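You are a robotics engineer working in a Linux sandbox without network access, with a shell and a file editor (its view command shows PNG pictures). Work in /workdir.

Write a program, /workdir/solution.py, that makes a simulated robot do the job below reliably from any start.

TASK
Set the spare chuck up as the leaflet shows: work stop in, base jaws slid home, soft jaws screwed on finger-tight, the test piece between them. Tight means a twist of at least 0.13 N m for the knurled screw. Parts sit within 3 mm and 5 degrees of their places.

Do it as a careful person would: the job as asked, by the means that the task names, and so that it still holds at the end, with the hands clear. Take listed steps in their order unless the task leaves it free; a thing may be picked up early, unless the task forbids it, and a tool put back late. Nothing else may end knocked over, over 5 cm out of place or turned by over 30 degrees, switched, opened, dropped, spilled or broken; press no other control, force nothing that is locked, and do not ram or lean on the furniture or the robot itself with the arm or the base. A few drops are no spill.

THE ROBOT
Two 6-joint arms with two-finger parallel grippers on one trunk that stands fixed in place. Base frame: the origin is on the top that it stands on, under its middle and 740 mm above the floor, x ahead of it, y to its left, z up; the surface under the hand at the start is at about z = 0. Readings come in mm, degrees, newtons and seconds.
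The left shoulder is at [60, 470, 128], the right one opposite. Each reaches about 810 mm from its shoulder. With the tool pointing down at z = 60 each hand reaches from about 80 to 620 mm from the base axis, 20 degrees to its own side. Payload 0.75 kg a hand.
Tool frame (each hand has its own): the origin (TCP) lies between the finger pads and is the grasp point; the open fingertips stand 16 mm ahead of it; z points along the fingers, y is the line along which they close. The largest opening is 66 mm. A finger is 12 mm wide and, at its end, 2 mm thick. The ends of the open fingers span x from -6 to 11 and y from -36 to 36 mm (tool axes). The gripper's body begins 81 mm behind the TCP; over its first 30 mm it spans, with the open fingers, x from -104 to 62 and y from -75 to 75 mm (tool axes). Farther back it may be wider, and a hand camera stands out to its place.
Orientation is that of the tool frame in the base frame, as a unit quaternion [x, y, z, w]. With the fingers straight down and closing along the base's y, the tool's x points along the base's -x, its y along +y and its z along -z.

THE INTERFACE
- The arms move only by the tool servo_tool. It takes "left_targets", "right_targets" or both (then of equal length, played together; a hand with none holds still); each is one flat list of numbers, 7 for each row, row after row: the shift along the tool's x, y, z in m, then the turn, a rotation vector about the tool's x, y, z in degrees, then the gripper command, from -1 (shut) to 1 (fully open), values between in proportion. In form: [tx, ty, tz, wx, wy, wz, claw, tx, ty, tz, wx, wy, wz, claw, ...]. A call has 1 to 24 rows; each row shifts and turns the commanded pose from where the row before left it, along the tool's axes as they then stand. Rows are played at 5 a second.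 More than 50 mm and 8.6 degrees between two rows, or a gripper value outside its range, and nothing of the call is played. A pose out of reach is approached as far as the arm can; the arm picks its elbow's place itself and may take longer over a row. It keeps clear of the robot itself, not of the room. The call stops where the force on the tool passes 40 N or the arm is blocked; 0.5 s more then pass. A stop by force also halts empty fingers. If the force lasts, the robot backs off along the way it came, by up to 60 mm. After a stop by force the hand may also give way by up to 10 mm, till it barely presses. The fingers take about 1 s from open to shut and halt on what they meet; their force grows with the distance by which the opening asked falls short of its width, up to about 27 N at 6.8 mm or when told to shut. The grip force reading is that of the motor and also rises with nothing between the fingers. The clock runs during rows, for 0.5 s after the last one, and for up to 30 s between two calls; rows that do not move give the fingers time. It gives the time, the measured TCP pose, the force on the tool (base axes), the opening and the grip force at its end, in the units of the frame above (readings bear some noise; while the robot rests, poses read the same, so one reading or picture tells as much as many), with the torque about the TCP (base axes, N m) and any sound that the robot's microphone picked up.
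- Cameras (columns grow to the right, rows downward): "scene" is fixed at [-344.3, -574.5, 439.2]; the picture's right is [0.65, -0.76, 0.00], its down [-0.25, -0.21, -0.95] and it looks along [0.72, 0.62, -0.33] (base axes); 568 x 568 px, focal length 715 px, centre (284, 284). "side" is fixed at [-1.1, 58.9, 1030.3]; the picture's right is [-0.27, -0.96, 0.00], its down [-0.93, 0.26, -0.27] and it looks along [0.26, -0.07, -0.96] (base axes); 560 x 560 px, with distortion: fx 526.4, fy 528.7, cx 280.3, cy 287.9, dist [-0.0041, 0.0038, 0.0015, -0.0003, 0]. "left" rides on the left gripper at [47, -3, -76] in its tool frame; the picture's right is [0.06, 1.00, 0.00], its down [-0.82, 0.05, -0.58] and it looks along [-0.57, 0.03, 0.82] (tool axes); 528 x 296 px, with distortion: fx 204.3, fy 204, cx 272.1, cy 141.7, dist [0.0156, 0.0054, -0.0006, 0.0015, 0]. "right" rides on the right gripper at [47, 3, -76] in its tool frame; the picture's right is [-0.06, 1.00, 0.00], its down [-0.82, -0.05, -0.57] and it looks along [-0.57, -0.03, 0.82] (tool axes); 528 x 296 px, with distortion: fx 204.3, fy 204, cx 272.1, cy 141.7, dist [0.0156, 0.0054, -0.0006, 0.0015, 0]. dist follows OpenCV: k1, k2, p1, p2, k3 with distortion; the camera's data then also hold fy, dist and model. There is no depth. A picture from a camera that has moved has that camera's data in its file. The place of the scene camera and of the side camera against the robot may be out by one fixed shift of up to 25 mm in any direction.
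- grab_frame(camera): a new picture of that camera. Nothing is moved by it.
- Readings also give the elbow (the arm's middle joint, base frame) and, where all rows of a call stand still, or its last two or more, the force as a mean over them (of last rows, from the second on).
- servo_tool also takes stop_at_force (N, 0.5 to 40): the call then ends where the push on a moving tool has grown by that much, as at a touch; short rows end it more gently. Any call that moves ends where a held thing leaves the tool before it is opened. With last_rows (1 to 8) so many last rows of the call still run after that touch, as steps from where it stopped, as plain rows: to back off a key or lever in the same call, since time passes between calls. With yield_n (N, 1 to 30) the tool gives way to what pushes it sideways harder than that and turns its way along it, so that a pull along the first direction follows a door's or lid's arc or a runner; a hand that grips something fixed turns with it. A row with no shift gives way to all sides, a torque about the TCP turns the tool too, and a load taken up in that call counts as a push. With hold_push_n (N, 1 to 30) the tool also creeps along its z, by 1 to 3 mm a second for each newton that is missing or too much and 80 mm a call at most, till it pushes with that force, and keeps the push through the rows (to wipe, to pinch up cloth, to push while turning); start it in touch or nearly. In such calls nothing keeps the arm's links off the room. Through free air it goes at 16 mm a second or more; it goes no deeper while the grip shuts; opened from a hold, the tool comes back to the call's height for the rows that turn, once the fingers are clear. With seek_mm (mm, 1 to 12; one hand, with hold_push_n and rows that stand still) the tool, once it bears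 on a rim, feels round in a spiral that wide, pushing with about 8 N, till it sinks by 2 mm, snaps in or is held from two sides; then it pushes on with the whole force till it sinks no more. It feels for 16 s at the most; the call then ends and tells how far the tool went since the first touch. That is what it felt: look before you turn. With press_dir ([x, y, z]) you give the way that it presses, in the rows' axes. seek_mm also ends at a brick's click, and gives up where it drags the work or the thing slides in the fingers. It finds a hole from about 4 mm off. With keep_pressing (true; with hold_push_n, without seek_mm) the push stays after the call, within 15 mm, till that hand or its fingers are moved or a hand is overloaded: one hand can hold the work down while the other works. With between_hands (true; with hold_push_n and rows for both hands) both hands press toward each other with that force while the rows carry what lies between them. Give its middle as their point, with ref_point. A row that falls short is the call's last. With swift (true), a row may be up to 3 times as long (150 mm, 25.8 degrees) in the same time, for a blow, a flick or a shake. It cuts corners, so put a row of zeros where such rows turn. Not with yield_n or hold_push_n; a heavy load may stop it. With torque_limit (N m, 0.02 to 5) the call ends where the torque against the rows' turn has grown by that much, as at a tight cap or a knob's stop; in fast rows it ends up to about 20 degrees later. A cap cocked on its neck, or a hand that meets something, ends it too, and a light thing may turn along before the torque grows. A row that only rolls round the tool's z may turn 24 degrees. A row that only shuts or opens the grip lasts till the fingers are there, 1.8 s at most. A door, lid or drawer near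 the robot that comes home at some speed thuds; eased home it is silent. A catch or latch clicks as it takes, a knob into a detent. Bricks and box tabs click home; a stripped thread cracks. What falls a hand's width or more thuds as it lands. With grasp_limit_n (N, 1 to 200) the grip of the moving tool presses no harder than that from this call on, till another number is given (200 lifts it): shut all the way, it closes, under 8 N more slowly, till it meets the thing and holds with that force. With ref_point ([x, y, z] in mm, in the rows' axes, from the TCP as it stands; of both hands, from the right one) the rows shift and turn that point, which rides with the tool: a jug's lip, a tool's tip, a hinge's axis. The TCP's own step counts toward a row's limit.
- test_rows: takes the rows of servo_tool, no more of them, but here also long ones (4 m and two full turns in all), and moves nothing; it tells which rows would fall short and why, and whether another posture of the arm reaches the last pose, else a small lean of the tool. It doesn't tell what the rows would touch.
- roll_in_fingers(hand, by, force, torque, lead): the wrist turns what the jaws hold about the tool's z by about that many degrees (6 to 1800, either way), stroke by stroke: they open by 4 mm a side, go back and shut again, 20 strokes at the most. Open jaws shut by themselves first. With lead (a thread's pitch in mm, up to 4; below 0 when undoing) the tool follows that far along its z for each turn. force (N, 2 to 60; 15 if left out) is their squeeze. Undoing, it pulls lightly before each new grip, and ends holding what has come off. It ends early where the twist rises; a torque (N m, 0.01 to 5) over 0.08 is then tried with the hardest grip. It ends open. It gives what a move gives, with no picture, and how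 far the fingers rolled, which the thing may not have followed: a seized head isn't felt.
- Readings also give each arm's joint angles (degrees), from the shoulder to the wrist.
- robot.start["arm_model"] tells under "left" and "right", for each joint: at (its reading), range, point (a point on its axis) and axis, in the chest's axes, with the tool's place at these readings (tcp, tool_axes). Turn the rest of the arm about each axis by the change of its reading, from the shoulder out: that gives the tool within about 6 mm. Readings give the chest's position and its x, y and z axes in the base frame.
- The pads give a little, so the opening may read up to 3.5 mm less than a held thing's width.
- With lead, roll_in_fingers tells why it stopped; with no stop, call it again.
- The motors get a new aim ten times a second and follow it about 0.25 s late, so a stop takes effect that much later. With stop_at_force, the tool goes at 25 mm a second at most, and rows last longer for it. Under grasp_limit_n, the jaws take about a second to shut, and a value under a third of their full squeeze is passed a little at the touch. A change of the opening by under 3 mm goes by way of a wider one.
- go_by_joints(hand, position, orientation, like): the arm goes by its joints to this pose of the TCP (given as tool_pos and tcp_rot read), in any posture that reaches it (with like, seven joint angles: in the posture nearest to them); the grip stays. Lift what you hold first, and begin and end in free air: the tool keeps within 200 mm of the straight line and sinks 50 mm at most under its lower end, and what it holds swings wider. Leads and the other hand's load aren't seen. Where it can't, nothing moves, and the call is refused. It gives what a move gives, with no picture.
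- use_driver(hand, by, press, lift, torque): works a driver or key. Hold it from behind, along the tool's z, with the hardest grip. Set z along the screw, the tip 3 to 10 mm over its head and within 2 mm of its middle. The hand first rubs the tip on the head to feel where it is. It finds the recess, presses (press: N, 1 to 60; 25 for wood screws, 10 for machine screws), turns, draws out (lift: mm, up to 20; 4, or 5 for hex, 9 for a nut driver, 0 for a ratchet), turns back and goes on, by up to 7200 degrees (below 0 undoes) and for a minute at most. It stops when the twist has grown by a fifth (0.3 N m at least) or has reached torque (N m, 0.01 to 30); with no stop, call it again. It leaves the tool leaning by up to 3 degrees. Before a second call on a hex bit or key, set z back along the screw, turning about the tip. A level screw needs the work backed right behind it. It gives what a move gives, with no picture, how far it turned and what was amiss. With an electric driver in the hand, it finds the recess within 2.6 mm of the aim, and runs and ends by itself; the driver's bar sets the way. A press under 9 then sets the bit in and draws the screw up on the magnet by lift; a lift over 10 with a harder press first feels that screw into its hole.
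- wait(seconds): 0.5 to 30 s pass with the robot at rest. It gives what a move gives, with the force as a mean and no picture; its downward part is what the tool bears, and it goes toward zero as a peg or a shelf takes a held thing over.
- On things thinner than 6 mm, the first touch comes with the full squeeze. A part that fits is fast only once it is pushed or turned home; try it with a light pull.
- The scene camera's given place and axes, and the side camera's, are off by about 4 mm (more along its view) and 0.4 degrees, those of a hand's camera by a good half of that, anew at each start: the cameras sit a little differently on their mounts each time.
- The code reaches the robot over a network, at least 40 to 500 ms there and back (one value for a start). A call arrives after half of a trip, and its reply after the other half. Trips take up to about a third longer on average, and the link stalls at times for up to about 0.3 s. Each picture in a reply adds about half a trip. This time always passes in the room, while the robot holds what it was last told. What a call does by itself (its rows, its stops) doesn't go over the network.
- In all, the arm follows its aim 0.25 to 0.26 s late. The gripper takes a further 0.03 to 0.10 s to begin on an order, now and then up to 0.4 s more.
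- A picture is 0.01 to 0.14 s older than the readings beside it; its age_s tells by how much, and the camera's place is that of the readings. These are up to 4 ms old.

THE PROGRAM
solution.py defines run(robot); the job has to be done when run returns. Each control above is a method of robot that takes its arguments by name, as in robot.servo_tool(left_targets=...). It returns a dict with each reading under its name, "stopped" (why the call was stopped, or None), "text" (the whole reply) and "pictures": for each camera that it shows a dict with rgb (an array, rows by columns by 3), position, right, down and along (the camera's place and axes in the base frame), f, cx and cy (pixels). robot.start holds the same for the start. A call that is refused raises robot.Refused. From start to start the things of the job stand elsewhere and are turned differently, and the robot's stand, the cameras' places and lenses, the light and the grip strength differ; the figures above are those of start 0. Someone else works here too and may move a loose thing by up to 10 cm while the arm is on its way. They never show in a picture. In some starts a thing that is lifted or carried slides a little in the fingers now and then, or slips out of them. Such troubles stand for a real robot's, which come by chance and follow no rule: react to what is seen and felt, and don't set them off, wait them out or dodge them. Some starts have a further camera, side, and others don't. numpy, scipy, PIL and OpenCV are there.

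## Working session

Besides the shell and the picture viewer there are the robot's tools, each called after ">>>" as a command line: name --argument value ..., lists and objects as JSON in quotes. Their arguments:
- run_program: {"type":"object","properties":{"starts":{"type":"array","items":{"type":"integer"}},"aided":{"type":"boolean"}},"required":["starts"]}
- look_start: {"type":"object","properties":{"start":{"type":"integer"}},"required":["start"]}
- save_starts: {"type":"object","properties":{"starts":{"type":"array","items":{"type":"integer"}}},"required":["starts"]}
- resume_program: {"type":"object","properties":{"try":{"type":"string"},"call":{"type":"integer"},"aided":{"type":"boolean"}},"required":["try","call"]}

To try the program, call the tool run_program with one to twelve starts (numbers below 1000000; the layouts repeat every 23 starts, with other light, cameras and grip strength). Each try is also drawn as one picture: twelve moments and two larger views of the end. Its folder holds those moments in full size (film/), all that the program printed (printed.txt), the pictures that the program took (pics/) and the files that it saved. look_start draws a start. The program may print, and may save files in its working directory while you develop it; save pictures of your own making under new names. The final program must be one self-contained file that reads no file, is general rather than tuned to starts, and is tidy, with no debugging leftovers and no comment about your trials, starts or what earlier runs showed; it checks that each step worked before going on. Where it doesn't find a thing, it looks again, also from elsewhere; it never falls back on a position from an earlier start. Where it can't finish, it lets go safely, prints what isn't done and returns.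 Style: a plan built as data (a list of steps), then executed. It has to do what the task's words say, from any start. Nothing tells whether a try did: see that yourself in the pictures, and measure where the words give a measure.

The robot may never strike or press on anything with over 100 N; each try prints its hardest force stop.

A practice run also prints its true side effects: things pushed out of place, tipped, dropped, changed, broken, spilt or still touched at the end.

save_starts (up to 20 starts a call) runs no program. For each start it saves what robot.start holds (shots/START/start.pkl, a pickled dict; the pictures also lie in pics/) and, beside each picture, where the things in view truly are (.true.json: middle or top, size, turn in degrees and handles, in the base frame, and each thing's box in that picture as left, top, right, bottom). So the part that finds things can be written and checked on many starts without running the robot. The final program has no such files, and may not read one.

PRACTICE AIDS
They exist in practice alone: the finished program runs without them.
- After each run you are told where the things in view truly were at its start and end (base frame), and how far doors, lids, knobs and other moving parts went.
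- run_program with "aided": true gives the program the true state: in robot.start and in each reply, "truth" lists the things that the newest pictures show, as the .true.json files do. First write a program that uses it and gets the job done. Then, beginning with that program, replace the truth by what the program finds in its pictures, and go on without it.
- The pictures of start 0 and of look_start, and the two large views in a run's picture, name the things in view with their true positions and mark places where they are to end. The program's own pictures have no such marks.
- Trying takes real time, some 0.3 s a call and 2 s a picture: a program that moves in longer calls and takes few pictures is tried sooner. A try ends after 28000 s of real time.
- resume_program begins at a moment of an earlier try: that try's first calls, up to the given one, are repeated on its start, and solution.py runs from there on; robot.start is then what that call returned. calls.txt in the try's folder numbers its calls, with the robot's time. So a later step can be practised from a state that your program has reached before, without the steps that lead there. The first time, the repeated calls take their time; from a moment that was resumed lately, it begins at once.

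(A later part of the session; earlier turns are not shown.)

```bash
cd /workdir && wc -l src/*.py && cat dev/p1.py && cat dev/ed.py && cat dev/build.py
```

```text
   90 src/a_geo.py
  109 src/b_shape.py
  188 src/c_models.py
  177 src/d_view.py
  301 src/e_arm.py
  177 src/f_bench.py
  201 src/g_find.py
  401 src/h_job.py
  107 src/i_plan.py
 1751 total
# offline: planner feasibility on all layouts + toppled cases
import glob,pickle,sys,time,json,types
for f in sorted(glob.glob('/workdir/src/*.py')): exec(open(f).read())
np.set_printoptions(precision=1,suppress=True,linewidth=200)
K={k.name:k for k in (HOLDER,STOP,BASE,SOFT,SCREW,RING)}
def make(s):
    st=pickle.load(open(f'/workdir/shots/{s}/start.pkl','rb'));job=Job(types.SimpleNamespace(start=st));b=job.bench
    D={}
    for f in glob.glob(f'/workdir/shots/{s}/**/*.true.json',recursive=True):
        T=json.load(open(f));T=T['things'] if isinstance(T,dict) else T
        for t in T: D[(t['name'],tuple(t['centre']))]=t
    c=[t['centre'] for t in D.values() if t['name']=='parts bin'];c=(c[0][0]-250,c[0][1]+490) if c else (335,0)
    b.chuck=Thing(CHUCK,shift(*c));b.things.append(b.chuck)
    for t in D.values():
        if t['name'] in K: b.things.append(Thing(K[t['name']],shift(*t['centre'][:2],t['foot_top_z'][0])@rot(z=t['yaw'])))
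    L=[t for t in D.values() if t['name']=='leaflet'];b.things.append(Thing(LEAFLET,shift(*L[0]['centre'][:2])@rot(z=L[0]['yaw']+90) if L else shift(610,-5)))
    return job
class Done(Exception): pass
LOG=[]
def pick(s,thing,kind,ways):
    c=s.plan_grasp(thing,kind,ways,thing)
    if not c: raise Setback('no hand')
    LOG.append('%s%s%.0f/%.0f'%(kind.name[0] if not thing.kind.righted else kind.name[0].upper()+str(int(thing.kind.size[2])),c.arm.side[0].upper(),np.degrees(np.arcsin(-inv(c.grasp)[2,0])),c.cost));thing.kind,thing.pose=kind,c.end;s.last=thing;return c.arm,c.end
Fitter.pick=pick;Fitter.put_down=lambda s,a,p:LOG.append('(down)')
_f=Fitter.fetch
def fetch(s,*a): _f(s,*a);raise Done
Fitter.fetch=fetch
for n in('lower','slide'):
    def w(s,*a,f=getattr(Fitter,n)):
        try: f(s,*a)
        except Done: s.last.fitted=True;return s.last
    setattr(Fitter,n,w)
def go(a):
    s,mode=a;job=make(s);LOG.clear();t=time.time();rs=np.random.RandomState(s)
    if mode:
        for nm in (STOP,BASE,SOFT,SCREW,RING):
            th=[t for t in job.bench.things if t.kind is nm];ks=[k for k in TOPPLED if k.name==nm.name]
            if not th: continue
            th=th[rs.randint(len(th))];th.kind=ks[rs.randint(len(ks))]
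            th.pose=shift(*th.pose[:2,3]+((-55,0) if nm is SCREW else 0))@rot(z=rs.rand()*360)
    for step in PLAN[1:]:
        if step.action in(Job.fit_stop,Job.fit_base_jaw,Job.fit_soft_jaw,Job.set_screw,Job.fit_test_piece):
            try: step.action(job,*step.arguments)
            except (Setback,AttributeError) as e: LOG.append('FAIL:'+str(e)[:32])
            except KeyError: pass
    return f'{s} {job.bench.chuck.pose[:2,3]} {time.time()-t:.0f}s '+' '.join(l for l in LOG if not l.endswith('0/0'))
if __name__=='__main__':
    from multiprocessing import Pool
    print('\n'.join(Pool(2).map(go,[(s,int(sys.argv[1])) for s in range(0,23,int(sys.argv[2]))])))
def sub(p,*pairs):
    import glob;p=glob.glob('/workdir/src/'+p+'*')[0] if len(p)<3 else p;s=open(p).read()
    for a,b in zip(pairs[::2],pairs[1::2]):
        assert s.count(a)==1,(p,a,s.count(a));s=s.replace(a,b)
    open(p,'w').write(s)
# build.py MAIN [LAST] [state file]   -> dev solution;  build.py final -> clean solution
import sys,glob,base64,zlib
s=''.join(open(f).read() for f in sorted(glob.glob('/workdir/src/*.py')))
if sys.argv[1]!='final':
    st=base64.b64encode(zlib.compress(open(glob.glob(sys.argv[3])[0],'rb').read())) if len(sys.argv)>3 else None
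    s+=open('/workdir/dev/harness.py').read()+f'CALL0={glob.glob(sys.argv[3])[0].split("_")[-1][:-4] if st else 0}\nSTATE={st!r}\nLAST={sys.argv[2] if len(sys.argv)>2 else 99}\n'+open(f'/workdir/dev/{sys.argv[1]}.py').read()
open('/workdir/solution.py','w').write(s);compile(s,'s','exec')
if len(sys.argv)>3: print(glob.glob(sys.argv[3])[0])
```

```bash
cd /workdir && cat src/h_job.py
```

```text
# ---------------------------------------------------------------- handling

PITCHES = (0, 10, -10, 20, -20, 30, -30, 40, -40, 50)
SEARCH = [(0, 0), (0, 0)] + [apply(rot(z=137.5 * k), (0.4 * np.sqrt(k), 0, 0))[:2] for k in range(1, 9)]
CIRCLE = np.array([apply(rot(z=angle), (1, 0, 0)) for angle in range(0, 405, 45)])
TIP = 17.0
OVER_PARTS = 57.0
Grasp = namedtuple("Grasp", "cost arm grasp width righting start end")


def grasp_of(kind, turn, pitch):
    """The pose of a part in the tool's frame when the fingers, so turned and pitched, hold it."""
    x, top, low = kind.hold
    pads = shift(0 if turn % 180 else x, 0, (top + low) / 2) @ rot(z=turn) @ rot(y=-pitch)
    tool = pads @ DOWN @ shift(-2.5, 0, (top - low) / 2 - TIP)
    return inv(shift(z=low - apply(tool, FINGER_EDGE[1:3])[:, 2].min()) @ tool)


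def open_for(width):
    return min(width + 18, WIDEST)


def at_rest(kind):
    return kind if kind.hold else kind.righted


def spins(kind):
    """The turns that leave a thing as it is."""
    return [rot(z=spin) for spin in (range(0, 360, 15) if kind.round else [0])]


def turns(pose):
    """Ways that end at one place, each with another turn."""
    return [(pose @ rot(z=turn))[None] for turn in range(0, 360, 30)]


class Fitter:
    """Picks parts up and puts them into the chuck."""

    def __init__(self, bench, scout):
        self.bench, self.scout, self.failed = bench, scout, []

    def strain(self, arm, tools, opening, but):
        """How awkward the worst of these poses is; infinite where the arm can't take one or would hit something."""
        spots = [other.middle for other in self.bench.things if other.kind is not LEAFLET] + [*SHOULDERS.values()]
        border, worst = ConvexHull(np.array(spots)[:, :2]).equations, 0.0
        for tool in tools:
            slack, leeway = arm.built.slack(tool), min(arm.leeway(tool), arm.foot_room(tool) - 3)
            if slack < 0 or leeway < 2:
                return np.inf
            points = arm.body(tool, opening)
            room = self.bench.clearance(points, but)
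            if room < 0.5 or points[:, 2].min() < 1:
                return np.inf
            overhang = (points[:, :2] @ border[:, :2].T + border[:, 2]).max()
            failures = sum(np.abs(gap(tool, other)).max() < 14 for other in self.failed)
            worst = max(worst, max(0, 24 - slack) ** 2 / 8 + 2 * max(0, 10 - leeway) + 40 * failures
                        + max(0, overhang - 60) + 10 * max(0, 2 - room) + max(0, 130 - tilt(tool)))
        return worst

    def plan_grasp(self, thing, kind, ways, but):
        """The easiest grasp for taking a thing, as this kind, along one of the ways; None if there is none."""
        if kind is not thing.kind and kind is not thing.kind.righted:
            return None
        righting = np.eye(4) if kind is thing.kind else thing.kind.shape.pose
        poses, best = [thing.pose @ spin for spin in spins(thing.kind)], None
        by_ends = kind is thing.kind and kind.righted in (SCREW, RING)
        sides = [180] if thing.kind.round else range(0, 360, 90 if by_ends else 180)
        for pitch, arm, turn in product(PITCHES, self.bench.arms, sides):
            cost = abs(pitch) * (1 if pitch > 0 else 1.5) + turn % 180 / 3
            if best and best.cost <= cost:
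                continue
            grasp, width = grasp_of(thing.kind, turn, pitch), thing.kind.size[turn % 180 == 0]
            starts = [self.strain(arm, [pose @ inv(grasp)], open_for(width), but) for pose in poses]
            if min(starts) < np.inf:
                ends = [self.strain(arm, way @ inv(grasp @ righting), width + 8, but) for way in ways]
                cost += min(starts) + min(ends)
                if cost < (best.cost if best else np.inf):
                    best = Grasp(cost, arm, grasp, width, righting, poses[np.argmin(starts)], ways[np.argmin(ends)][-1])
        return best

    def take(self, thing, kind, ways):
        """Grip a thing so that it can go, as this kind, along one of the ways; gives the arm and that way's end."""
        bench, lying = self.bench, thing.kind
        over = shift(z=max(OVER_PARTS - thing.pose[2, 3], lying.size[2] + 12) - lying.hold[2])
        for _ in range(3):
            plan = self.plan_grasp(thing, kind, ways, thing)
            if not plan:
                self.scout.lose(thing)
                raise Setback(f"no hand can take the {kind.name}")
            arm, thing.pose = plan.arm, plan.start
            bench.make_way(arm)
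            arm.part_fingers(open_for(plan.width))
            bench.travel(arm, over @ thing.pose @ inv(plan.grasp))
            if not bench.measure(arm, thing, thing.doubt):
                self.scout.lose(thing)
                raise Setback(f"the {kind.name} isn't where it was")
            if np.abs(gap(plan.start, thing.pose)).max() < 8:
                break
        tool = thing.pose @ inv(plan.grasp)
        try:
            arm.settle(over @ tool, 3, 6)
            arm.settle(tool, 1.5, 1.5)
            arm.shut_on(plan.width)
        except Setback:
            self.failed.append(tool)
            self.scout.lose(thing)
            raise
        slip = gap(arm.tool, tool) * (1, 0, 1, 0, 1, 0)
        arm.held, arm.grasp = thing, nudged(np.eye(4), slip) @ plan.grasp @ plan.righting
        if thing.pose[2, 3] < HOLDER_TOP:
            thing.origin = thing.pose
        thing.kind, thing.origin, thing.doubt = kind, thing.origin @ plan.righting, ON_TABLE
        return arm, plan.end

    def pick(self, thing, kind, ways):
        arm, end = self.take(thing, kind, ways)
        arm.move(shift(z=24) @ arm.tool, 7)
        return arm, end

    def free_spots(self, thing, near):
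        """The places on the table where a thing can be set down, those near a point first."""
        spots = grid(np.arange(130, self.bench.chuck.pose[0, 3] + 130, 50), range(-375, 376, 50), 8)
        return sorted((spot[:2] for spot in spots if self.bench.clearance(spot[None], thing) > 45
                       and min(norm((spot - foot)[:2]) for foot in SHOULDERS.values()) > 190),
                      key=lambda spot: norm(spot - near[:2]))

    def fetch(self, thing, kind, way):
        """Take a part for a way; one that has toppled or is out of reach is first turned or moved on the table."""
        ways = [way @ spin for spin in spins(kind)]

        def direct(part):
            return (part.kind is kind or kind is SCREW) and self.plan_grasp(part, kind, ways, thing)

        def righting(part):
            stage = part.kind.righted
            return stage not in (None, SCREW) and self.plan_grasp(part, stage, turns(part.pose), thing)

        def station(stage, near):
            options = []
            for spot in self.free_spots(thing, near)[:8]:
                for end in turns(shift(*spot)):
                    part, there = Thing(at_rest(stage), end[0]), self.plan_grasp(thing, stage, [end], thing)
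                    if there and (onward := direct(part) or righting(part)):
                        options.append((there.cost + onward.cost + norm(spot - near[:2]) / 5, stage, [end]))
            return options and min(options, key=lambda option: option[0])[1:]

        for _ in range(5):
            if direct(thing):
                break
            stop = (thing.kind.righted not in (None, SCREW) and station(thing.kind.righted, thing.middle)
                    or station(thing.kind, (thing.middle + way[-1][:3, 3]) / 2))
            if not stop:
                self.scout.lose(thing)
                raise Setback(f"no hand can bring the {kind.name} to its place")
            self.put_down(*self.pick(thing, *stop))
            thing.kind = at_rest(thing.kind)
        return self.pick(thing, kind, ways)

    def check_load(self, arm, seat):
        """See how the load lies in the hand, and that it can still be seated like that."""
        self.bench.look(arm)
        if not arm.load_seen or self.strain(arm, [shift(z=3) @ seat @ inv(arm.grasp)], arm.opening, arm.held) == np.inf:
            raise Setback(f"the {arm.held.kind.name} has shifted too far in the fingers")

    def lower(self, kind, seat, depth, snug=True):
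        """Put a part down into a seat whose rim it meets so many mm higher; a snug one is stirred and pressed in."""
        arm, seat = self.fetch(self.scout.loose(kind), kind, np.array([shift(z=depth + 4) @ seat, seat]))

        def at(height, offset=(0, 0)):
            return shift(*offset, height) @ seat @ inv(arm.grasp)

        def height():
            return (arm.load - seat)[2, 3]

        def work_in(offset):
            arm.settle(at(depth + 4, offset), 1.2, 3, 4)
            arm.press(at(depth - 5.5, offset), (0, 0, -1))
            for size in (0.7, 1.4):
                if height() > depth - 3.5:
                    arm.stir(at(depth - 5.5, offset), (0, 0, -1), size * CIRCLE)
            if height() < depth - 2.2:
                arm.press(at(0), (0, 0, -5), 3)
                if height() > 1.2:
                    arm.stir(at(0), (0, 0, -5), 0.7 * CIRCLE)
            return height() < 1.2 + depth / 7

        def sink_in():
            arm.settle(at(depth + 7), 1.2, 3, 4)
            arm.press(at(depth - 5.5))
            self.bench.look(arm)
            if height() < depth - 2.5 and tilt(arm.load) < 4:
                arm.press(at(-3), pace=3)
            return height() < 3

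        self.bench.travel(arm, at(depth + 16))
        for offset in SEARCH:
            self.check_load(arm, seat)
            if work_in(offset) if snug else sink_in():
                return self.let_go(arm, seat)
            arm.move(at(depth + 7))
        raise Setback(f"the {kind.name} doesn't go into its place")

    def slide(self, home):
        """Feed a base jaw into its slot, nose up onto the slot's floor, then level it and push it home."""
        half = BASE.size[0] / 2
        mouth = home @ shift(CHUCK_RADIUS - BASE_HOME)
        inward, down = -mouth[:3, 0], -mouth[:3, 2]

        def jaw(out, aside=0.0, up=0.3, rise=0.0):
            return mouth @ shift(out, aside, up) @ rot(y=rise) @ shift(half)

        def at(*place):
            return jaw(*place) @ inv(arm.grasp)

        def nose():
            return apply(inv(mouth) @ arm.load, (-half, 0, 0))

        def push_home():
            arm.press(at(BASE_HOME - CHUCK_RADIUS - half), 6 * inward, 4, stop_at_force=20)
            return self.let_go(arm, home)

        thing = self.scout.loose(BASE)
        if (np.abs(gap(home, thing.pose)) < (45, 3, 4, 5, 5, 5)).all():
            arm, _ = self.take(thing, BASE, [home[None]])
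            return push_home()
        arm, _ = self.fetch(thing, BASE, np.array([jaw(4, 0, 6, 5), home]))
        self.bench.travel(arm, at(-20, 0, 45))
        self.check_load(arm, home)
        arm.settle(at(4, 0, 32, 5), 2, 5)
        for _, aside in SEARCH:
            arm.settle(at(3, aside, 6, 5), 1.2, 2.5)
            arm.press(at(-0.8, aside, 6, 5), 2 * inward)
            arm.press(at(-1.2, aside, -1.5, 5), 2 * inward + 2 * down, 1.5)
            arm.press(at(-3.5, aside, -1, 5), inward + down)
            for size in (0.8, 1.6):
                if nose()[0] > -2.5:
                    arm.stir(at(-3, aside, -1, 5), inward + down, size * CIRCLE[:, 1:2] * mouth[:3, 1])
            self.bench.look(arm)
            if nose()[0] < -2 and abs(nose()[2]) < 2:
                arm.press(at(-5), 2 * inward, 3)
                arm.press(at(-9), 2 * inward)
                if nose()[0] < -7.5:
                    return push_home()
            arm.press(at(4, 0, nose()[2]), -2 * inward)
            self.check_load(arm, home)
        raise Setback("the base jaw doesn't go into its slot")

    def release(self, arm):
        """Ease off, open and draw the hand up."""
        thing = arm.held
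        arm.ease()
        thing.pose, arm.held = arm.load, None
        arm.grip(min(arm.width + 8, WIDEST))
        arm.move(shift(z=thing.top + 14 - apply(arm.tool, FINGER_EDGE)[:, 2].min()) @ arm.tool, 7)
        arm.grip(WIDEST)
        return thing

    def let_go(self, arm, seat):
        """Release the load and see that it sits in its seat."""
        thing = self.release(arm)
        thing.pose = seat
        if not self.bench.measure(arm, thing, IN_PLACE if thing.kind.round else IN_SLOT):
            self.scout.lose(thing)
            raise Setback(f"the {thing.kind.name} can't be seen in its place")
        if norm(thing.middle - apply(seat, (0, 0, thing.kind.size[2] / 2))) > 3.5 or tilt(thing.pose) > 4:
            raise Setback(f"the {thing.kind.name} doesn't sit in its place")
        thing.fitted = True
        return thing

    def put_down(self, arm, pose):
        """Set the load down outside the chuck."""
        self.bench.travel(arm, shift(z=25) @ pose @ inv(arm.grasp))
        self.bench.look(arm)
        arm.settle(shift(z=22) @ pose @ inv(arm.grasp), 1.5, 4)
        arm.press(pose @ inv(arm.grasp), (0, 0, -4), 3)
        self.release(arm).pose = pose

    def recover(self):
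        """After a setback, empty the hands and lift them clear."""
        for arm in self.bench.arms:
            thing = arm.held
            if thing:
                if arm.grips():
                    self.put_down(arm, thing.origin)
                else:
                    thing.pose, arm.held = arm.load, None
                self.scout.lose(thing)
            if arm.aim is not None:
                arm.ease()
                arm.grip(min(arm.opening + 8, WIDEST))
                arm.move(self.bench.raised(arm, arm.tool))


# ---------------------------------------------------------------- the screws

TIGHT = 0.13
STROKE = 330.0
STEP_TOP = SLOT_FLOOR + BASE_TOP + SOFT_TOP
SCREWED_DOWN = SLOT_FLOOR + BASE_TOP + SOFT_LOW - SHANK
ON_THREAD = spread(2, 2, 2, 1, 1, 1)
AROUND_SCREW = 25.0


class Screwing:
    """A hand over a screw that stands in its jaw."""

    def __init__(self, bench, screw, slot):
        self.bench, self.screw = bench, screw
        self.slot = bench.chuck.pose @ rot(z=slot)
        self.arm = max(bench.arms, key=lambda arm: arm.built.slack(self.over(0)))

    @property
    def head(self):
        """The screw's head in the frame of its slot."""
        return apply(inv(self.slot) @ self.screw.pose, (0, 0, SCREW_TOP - 4))

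    @property
    def jaw_out(self):
        return self.head[0] - THREAD_X - BASE_HOME

    @property
    def thread_left(self):
        return self.screw.pose[2, 3] - SCREWED_DOWN

    def over(self, height):
        """Over the screw, with the fingertips so high above the jaw's step."""
        return self.slot @ shift(*self.head[:2], STEP_TOP + height + TIP) @ DOWN

    def wound_back(self, height):
        return self.over(height) @ rot(z=-STROKE / 2 - self.arm.built.solve(self.over(height))[5])

    def lengthwise(self, height):
        """With the fingers closing along the slot, where the jaw can't slide out from between them."""
        return min((self.over(height) @ rot(z=turn) @ shift(-1.5) for turn in (-90, 90)),
                   key=lambda tool: abs(self.arm.built.solve(tool)[5]))

    def approach(self, tool):
        self.bench.make_way(self.arm)
        self.arm.part_fingers(AROUND_SCREW)
        self.bench.travel(self.arm, tool)
        self.measure()

    def measure(self):
        if not self.bench.measure(self.arm, self.screw, ON_THREAD):
            raise Setback("the screw can't be seen in its jaw")

    def take(self, tool, out=0.5, most=1.0):
        """Shut the fingers on the screw, so that they draw its jaw a little toward so many mm out from its end stop."""
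        tool = shift(*np.clip(out - self.jaw_out, -most, most) * self.slot[:3, 0]) @ tool
        self.arm.settle(shift(z=13) @ tool, 2, 6)
        self.arm.settle(tool, 0.8, 1.2)
        self.arm.shut_on(SCREW.size[1])

    def leave(self):
        self.arm.grip(AROUND_SCREW - 1)
        self.arm.move(shift(z=12) @ self.arm.tool)

    def run_down(self):
        """Turn stroke by stroke, slowly toward the end, until the head bears on the jaw."""
        arm = self.arm
        self.approach(self.wound_back(16))
        for _ in range(9):
            quick = np.clip((self.thread_left - 1.5) / LEAD * 360, 0, STROKE)
            self.take(self.wound_back(0))
            arm.press(arm.tool, (0, 0, -2))
            free = arm.roll(quick, torque_limit=0.07) and arm.roll(STROKE - quick, 8, torque_limit=0.07)
            self.leave()
            self.measure()
            if not free and self.thread_left < 2:
                return
            arm.roll(-STROKE / 2 - arm.joints[5])
        raise Setback("the screw doesn't run down")

    def tighten(self):
        """Twist until the wrist has twice felt the twist asked for, each time on until the fingers slip."""
        arm, felt = self.arm, 0
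        for _ in range(6):
            self.approach(self.lengthwise(12) @ rot(z=-30))
            self.take(self.lengthwise(-1) @ rot(z=-30))
            arm.ease()
            end = arm.joints[5] + 60
            felt += not arm.roll(40, 3, torque_limit=TIGHT)
            arm.roll(end - arm.joints[5], 4)
            self.leave()
            if felt == 2:
                return
        raise Setback("the screw doesn't get tight")

    def shift_jaw(self, goal, least, most):
        """Have the jaw stand so many mm out from its end stop."""
        for grace in (0, 0.1, 0.2, 0.4, 0.8, 1):
            self.approach(self.lengthwise(14))
            if least - grace < self.jaw_out < most + grace:
                return
            self.arm.grip(AROUND_SCREW + 2 * min(abs(goal - self.jaw_out), 5))
            self.take(self.lengthwise(1), goal, 5)
            self.leave()
        raise Setback("the jaw doesn't stay at home")
```

```bash
cd /workdir && cat src/i_plan.py src/e_arm.py
```

```text
# ---------------------------------------------------------------- the plan

class Job:
    """The steps of the leaflet."""

    def __init__(self, robot):
        self.bench = Bench(robot)
        self.scout = Scout(self.bench)
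        self.fitter = Fitter(self.bench, self.scout)
        self.tops = {}

    def find_chuck(self):
        self.scout.find_chuck()

    def fit_stop(self):
        self.fitter.lower(STOP, self.bench.chuck.pose @ shift(z=CHUCK_TOP - SPIGOT), SPIGOT)

    def fit_base_jaw(self, slot):
        home = self.bench.chuck.pose @ rot(z=slot) @ shift(BASE_HOME, 0, SLOT_FLOOR)
        self.tops[slot] = self.fitter.slide(home)

    def stack(self, slot, kind, spot, height, depth):
        """Lower a part to a height, over a spot of the part that went into this slot last."""
        below = self.tops[slot].pose
        seat = shift(*apply(below, spot)[:2], height) @ rot(z=bearing(below[:, 0]))
        self.tops[slot] = self.fitter.lower(kind, seat, depth)

    def fit_soft_jaw(self, slot):
        self.stack(slot, SOFT, (THREAD_X - SOFT_HOLE_X, 0, BASE_TOP), SLOT_FLOOR + BASE_TOP, PINS)

    def set_screw(self, slot):
        self.stack(slot, SCREW, (SOFT_HOLE_X, 0, SOFT_LOW), SLOT_FLOOR + BASE_TOP, SOFT_LOW)

    def screwing(self, slot):
        return Screwing(self.bench, self.tops[slot], slot)

    def run_screw_down(self, slot):
        self.screwing(slot).run_down()

    def tighten_screw(self, slot):
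        self.screwing(slot).tighten()

    def leave_room(self, slot):
        self.screwing(slot).shift_jaw(2, 1.5, 2.7)

    def fit_test_piece(self):
        floor = CHUCK_TOP - SPIGOT + STOP_TOP
        self.fitter.lower(RING, self.bench.chuck.pose @ shift(z=floor), STEP_TOP - floor, snug=False)

    def close_jaw(self, slot):
        self.screwing(slot).shift_jaw(0, -3, 1.2)

    def withdraw(self):
        for arm in self.bench.arms:
            self.bench.park(arm)


Step = namedtuple("Step", "what action arguments", defaults=[()])


def for_each_slot(*steps):
    return [Step(f"{what} (slot {number})", action, (slot,))
            for number, slot in enumerate(SLOTS, 1) for what, action in steps]


PLAN = [
    Step("find the chuck", Job.find_chuck),
    Step("put the work stop in", Job.fit_stop),
    *for_each_slot(("slide a base jaw home", Job.fit_base_jaw)),
    *for_each_slot(("put a soft jaw on", Job.fit_soft_jaw)),
    *for_each_slot(("set a screw in", Job.set_screw)),
    *for_each_slot(("run the screw down", Job.run_screw_down),
                   ("tighten the screw", Job.tighten_screw),
                   ("leave room for the test piece", Job.leave_room)),
    Step("put the test piece between the jaws", Job.fit_test_piece),
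    *for_each_slot(("bring the jaw up to the test piece", Job.close_jaw)),
    Step("take the hands away", Job.withdraw),
]
TRIES = 7


def carry_out(job, step):
    """Try a step until it has worked; tells whether it has."""
    for _ in range(TRIES):
        try:
            step.action(job, *step.arguments)
            return True
        except Setback as setback:
            print(f"{step.what}: {setback}")
        for _ in range(3):
            with suppress(Setback):
                job.fitter.recover()
                break
    return False


def run(robot):
    job = Job(robot)
    for number, step in enumerate(PLAN):
        if not carry_out(job, step):
            with suppress(Setback):
                job.withdraw()
            print("Not done: " + "; ".join(step.what for step in PLAN[number:-1] or [step]))
            return
    print("The chuck is set up.")


# ---------------------------------------------------------------- the arms

SHOULDERS = {"left": (60, 470, 128), "right": (60, -470, 128)}
MOUNTS = {"left": shift(47.04, -2.85, -75.69) @ rot(-28.07, -26.44, 83.63),
          "right": shift(47.02, 2.94, -75.89) @ rot(-26.85, -28.52, 90.23)}
UPPER_ARM, FOREARM, HAND = np.array([59.55, 0, 300]), 300.0, 199.8
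LINKS = [shift(), shift(), shift(*UPPER_ARM), shift(z=FOREARM), shift(), shift(z=HAND)]
AXES = (2, 1, 1, 2, 1, 2)
FOREARM_POINTS = grid((-32, 0, 32), (-32, 0, 32), range(90, 331, 30))
FOOT = column_shape((116, 90), (40, 150))  # the room about its own foot that an arm won't take its hand into
LOWEST, HIGHEST = np.array([[-150, -100, 12, -120, 10, -174], [150, 69, 170, 120, 125, 174]])
STIFFNESS = np.radians([170e3, 400e3, 640e3, 90e3, 150e3, 50e3])  # N mm for each degree
LEARNING = np.array([0.1, 0.5, 0.25, 0.1, 0.1, 0.1])
BUILD_DOUBT = spread(25, 25, 10, 0.7, 0.7, 2, 0.5, 1.5, 1.5, 3, 3, 3, 0.5, 0.3, 0.7, 0.2, 0.2, 0.2)
MOUNT_DOUBT = spread(3, 3, 3, 0.2, 0.2, 0.2)
ROW_SHIFT, ROW_TURN, ROW_ROLL, ROWS = 45.0, 8.2, 23.0, 24
WIDEST = 66.0


class Linkage:
    """An arm's geometry, with errors in its foot, joints and camera that sightings of the chuck bring out."""

    def __init__(self, side, reserve):
        self.foot, self.mount = shift(*SHOULDERS[side]), MOUNTS[side]
        self.reach = norm(UPPER_ARM) + FOREARM - reserve
        self.errors, self.doubt, self.trim = np.zeros(18), BUILD_DOUBT, np.eye(4)
        self.sightings = []

    def frames(self, joints):
        """The poses of the foot, the six joints (the last of which is the tool) and the camera."""
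        poses = [self.trim @ nudged(self.foot, self.errors[:6])]
        for link, axis, angle in zip(LINKS, AXES, joints + self.errors[6:12]):
            poses.append(poses[-1] @ link @ rot(*angle * np.eye(3)[axis]))
        return poses + [nudged(poses[-1], self.errors[12:]) @ self.mount]

    def tool(self, joints):
        return self.frames(joints)[-2]

    def solve(self, tool):
        """The joints for a pose; where it is too far off, the tool leans to get there."""
        tool = inv(self.trim @ nudged(self.foot, self.errors[:6])) @ tool
        place, upper = tool[:3, 3], norm(UPPER_ARM)
        lean = max(0.0, arccos(tool[:3, 2] @ unit(place)) - corner(norm(place), HAND, self.reach))
        tool = rot(*lean * unit(np.cross(tool[:3, 2], place))) @ tool
        wrist = place - HAND * tool[:3, 2]
        span, crook = min(norm(wrist), self.reach), arccos(UPPER_ARM[2] / upper)
        shoulder = arccos(unit(wrist)[2]) - corner(upper, span, FOREARM) - crook
        elbow = 180 - corner(upper, FOREARM, span) + crook
        rest = inv(rot(z=bearing(wrist)) @ rot(y=shoulder + elbow)) @ tool
        joints = (bearing(wrist), shoulder, elbow,
                  bearing(rest[:2, 2]), arccos(rest[2, 2]), bearing((-rest[2, 0], rest[2, 1])))
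        return wrapped(joints - self.errors[6:12])

    def wrist(self, tool):
        """Where the wrist is at this pose, from the shoulder."""
        return apply(inv(self.trim @ nudged(self.foot, self.errors[:6])) @ tool, (0, 0, -HAND))

    def slack(self, tool):
        """How much farther the wrist could be stretched out from this pose."""
        return self.reach - norm(self.wrist(tool))

    def slopes(self, joints, pose):
        """How a pose that rides with the camera moves with each of the errors."""
        poses = self.frames(joints)
        return np.column_stack([carried(poses[0], pose)]
                               + [carried(joint, pose)[:, 3 + axis] for joint, axis in zip(poses[1:], AXES)]
                               + [carried(poses[-2], pose)])

    def doubt_at(self, joints, pose):
        slopes = self.slopes(joints, pose)
        return slopes @ self.doubt @ slopes.T + spread(0.6, 0.6, 0.6, 0.15, 0.15, 0.15)

    def learn(self, joints, fit, chuck):
        """Take in that the camera, at these joints, saw the chuck as the fit says."""
        weight = np.linalg.solve(np.eye(6) + fit.known @ spread(0.25, 0.25, 0.3, 0.08, 0.08, 0.08), fit.known)
        self.sightings.append((joints, fit.pose, weight))
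        self.trim = np.eye(4)
        for _ in range(4 if len(self.sightings) < 8 else 1):
            known = np.linalg.inv(BUILD_DOUBT)
            pull = -known @ self.errors
            for angles, seen, weight in self.sightings:
                seems = self.frames(angles)[-1] @ seen
                slopes, miss = self.slopes(angles, seems), gap(seems, chuck)
                known += slopes.T @ weight @ slopes
                pull += slopes.T @ weight @ miss
            self.doubt = np.linalg.inv(known)
            self.errors = self.errors + self.doubt @ pull
        self.trim = chuck @ inv(self.frames(joints)[-1] @ fit.pose)


class Arm:
    """Moves one arm in the room's frame, making up for the sag and friction of its joints."""

    def __init__(self, robot, side):
        self.robot, self.side = robot, side
        self.drawn, self.built = Linkage(side, 0), Linkage(side, 3.3)
        self.aim, self.claw, self.sag = None, 1.0, np.zeros(6)
        self.held = self.grasp = self.width = self.halt = None
        self.mount_gaps, self.load_seen = [], False
        self.read(robot.start)
        self.bias = self.tool_behind(View(robot.start["pictures"][side]))[:3, 3] - self.reading("tool_pos")

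    def reading(self, name):
        return np.array(self.reply[f"{self.side}_{name}"], float)

    def read(self, reply):
        self.reply = reply
        turn = Rotation.from_quat(self.reading("tcp_rot")).as_matrix()
        self.joints = self.drawn.solve(frame(turn, self.reading("tool_pos")))
        self.opening = float(self.reading("opening"))

    @property
    def tool(self):
        return self.built.tool(self.joints)

    @property
    def load(self):
        return self.tool @ self.grasp

    def grips(self):
        return -4.5 < self.opening - self.width < 2

    def body(self, tool, opening):
        """Points all over the hand and the forearm, with the tool at this pose."""
        forearm = self.built.frames(self.built.solve(tool))[3]
        return np.vstack([apply(tool, hand_points(round(opening))), apply(forearm, FOREARM_POINTS)])

    def bulk(self, tool):
        """The same with the fingers as they are, and their load."""
        load = [apply(tool @ self.grasp, corners(self.held.kind))] if self.held else []
        return np.vstack([self.body(tool, self.opening), *load])

    def foot_room(self, tool):
        """How far the hand, at this pose, stays from the arm's own foot."""
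        tool = inv(shift(*SHOULDERS[self.side][:2])) @ self.drawn.tool(self.built.solve(tool))
        return FOOT.clearance(apply(tool, hand_points(WIDEST)))

    def leeway(self, tool):
        """How many degrees the joints are from their ends at this pose."""
        joints = self.built.solve(tool)
        return np.minimum(joints - LOWEST, HIGHEST - joints).min()

    def tool_behind(self, view):
        return view.pose @ inv(self.drawn.mount)

    def picture(self):
        """A new view from the hand's camera, with the fingers masked out."""
        view = View(self.robot.grab_frame(camera=self.side)["pictures"][self.side])
        self.joints = self.drawn.solve(shift(*-self.bias) @ self.tool_behind(view))
        if len(self.mount_gaps) < 5 and self.opening > WIDEST - 2:
            self.find_mount(view)
        view.mask_fingers(inv(self.built.mount), self.opening)
        view.pose = self.built.frames(self.joints)[-1]
        return view

    def find_mount(self, view):
        """Tell from the outline of the open fingers where the camera truly sits."""
        drawn, fingers = inv(self.drawn.mount), fingers_shape(WIDEST)
        fit = best_of(view.fit(fingers, drawn, MOUNT_DOUBT, drawn @ shift(*offset), reaches=(7, 5, 3, 2, 1.5))
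                      for offset in grid((-4.5, -1.5, 1.5, 4.5), (-3, 0, 3), (-5, 0, 5)))
        if fit.share > 0.5:
            self.mount_gaps.append(gap(drawn, fit.pose))
            self.built.mount = inv(nudged(drawn, np.median(self.mount_gaps, 0)))

    def droop(self, joints):
        """By how much the joints hang behind their aim, and how far friction holds them either side of that."""
        out = norm((self.drawn.tool(joints) - self.drawn.foot)[:2, 3])
        return (self.sag + (0, -0.003 * out, -0.3, 0, 0, 0),
                np.array([0.16, 0.3 + 0.0018 * out, 0.35, 0.17, 0.24, 0.2]))

    def take_aim(self):
        """Rows count from the commanded pose: make that a known one, where the arm stands."""
        aim = np.clip(self.joints + self.droop(self.joints)[0], LOWEST, HIGHEST)
        pose = self.drawn.tool(aim)
        try:
            self.read(self.robot.go_by_joints(hand=self.side, position=pose[:3, 3].tolist(),
                                              orientation=Rotation.from_matrix(pose[:3, :3]).as_quat().tolist()))
        except self.robot.Refused:
            pass
        self.aim = aim

    def play(self, aims, rest=0, **options):
        """Send the aim through these joints; tells whether it got to their end."""
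        rows, pose = [], self.drawn.tool(self.aim)
        for aim in np.clip(aims, LOWEST, HIGHEST):
            while True:
                ahead = aim
                while (size := row_size(step := gap(pose, self.drawn.tool(ahead)))) > 1:
                    ahead = self.aim + (ahead - self.aim) / (size + 0.02)
                rows.append(np.round([*step[:3] / 1000, *step[3:], self.claw], 8))
                pose, self.aim = nudged(pose, step), ahead
                if ahead is aim:
                    break
        rows += [[0] * 6 + [self.claw]] * rest
        astray = False
        for first in range(0, len(rows), ROWS):
            targets = {f"{self.side}_targets": np.ravel(rows[first:first + ROWS]).tolist()}
            try:
                self.read(self.robot.servo_tool(**targets, **options))
            except self.robot.Refused as refusal:
                self.take_aim()
                raise Setback(f"a move was refused: {refusal}") from refusal
            self.halt = self.reply["stopped"]
            astray |= "out of reach" in self.reply["text"]
            if self.halt or astray:
                self.take_aim()
            if self.held and not self.grips():
                raise Setback(f"the {self.held.kind.name} has slipped from the fingers")
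            if self.halt:
                return False
        return True

    def follow(self, path, **options):
        """Lead the joints along a path, each ahead of its friction."""
        aims, way = [], np.zeros(6)
        for before, joints in zip([self.joints, *path], path):
            way = np.clip(way + (joints - before) / 0.1, -1, 1)
            droop, friction = self.droop(joints)
            aims.append(joints + droop + way * friction)
        return self.play(aims, **options)

    def pushing(self, tool, force):
        """The joints to ask for so that the tool, at this pose, pushes with the force."""
        joints = self.built.solve(tool)
        levers = np.degrees(self.built.slopes(joints, frame(place=tool[:3, 3]))[:3, 6:12])
        return joints + np.asarray(force, float) @ levers / STIFFNESS

    def line(self, goal, pace, force=(0, 0, 0)):
        """Joints along the straight way to a pose, pace mm apart."""
        start = self.tool
        step = gap(start, goal)
        count = int(max(norm(step[:3]) / pace, norm(step[3:]) / 6)) + 1
        return [self.pushing(nudged(start, step * (k + 1) / count), force) for k in range(count)]

    def run(self, path):
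        """Follow a path through free air."""
        if not self.follow(path, rest=1):
            raise Setback(f"the {self.side} arm was stopped: {self.halt}")
        self.sag += LEARNING * np.clip(np.clip(path[-1], LOWEST, HIGHEST) - self.joints, -1, 1)

    def move(self, goal, pace=12.0):
        self.run(self.line(goal, pace))

    def settle(self, goal, across, upright, pace=7.0):
        """Move until the tool stands within so many mm of the goal, across and in height."""
        for _ in range(4):
            miss = (goal - self.tool)[:3, 3]
            if norm(miss[:2]) < across and abs(miss[2]) < upright and norm(gap(self.tool, goal)[3:]) < 1:
                break
            self.move(goal, pace)
            if norm((goal - self.tool)[:3, 3]) > 14:
                raise Setback(f"something is in the way of the {self.side} hand")

    def ease(self):
        """Stop pressing on whatever the hand touches."""
        self.follow([self.joints])

    def press(self, goal, force=(0, 0, 0), pace=2.0, **options):
        """Move toward a pose that something may stand in the way of."""
        return self.follow(self.line(goal, pace, force), rest=1, **options)

    def stir(self, goal, force, offsets):
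        """Keep pressing toward a pose while sliding through small offsets from it."""
        return self.follow([self.pushing(shift(*offset) @ goal, force + 1.5 * unit(offset))
                            for offset in [*offsets, np.zeros(3)]], rest=1)

    def roll(self, angle, pace=ROW_ROLL, **options):
        """Turn the last joint alone, pace degrees in each row."""
        turns = np.linspace(0, angle, int(abs(angle) / pace) + 2)[1:]
        return abs(angle) < 1 or self.play(self.aim + turns[:, None] * np.eye(6)[5], **options)

    def part_fingers(self, opening):
        """Ask for an opening from the next move on."""
        self.claw = 2 * opening / WIDEST - 1

    def grip(self, opening):
        self.part_fingers(opening)
        self.play([self.aim])

    def shut_on(self, width):
        self.grip(0)
        self.width = width
        if not self.grips():
            raise Setback("the fingers didn't shut on the part")


def row_size(step):
    if norm(step[:5]) < 1e-8:
        return abs(step[5]) / ROW_ROLL
    return max(norm(step[:3]) / ROW_SHIFT, norm(step[3:]) / ROW_TURN)


def arccos(value):
    return float(np.degrees(np.arccos(np.clip(value, -1, 1))))


def corner(a, b, opposite):
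    """The angle between the sides a and b of a triangle."""
    return arccos((a * a + b * b - opposite * opposite) / (2 * a * b))
```

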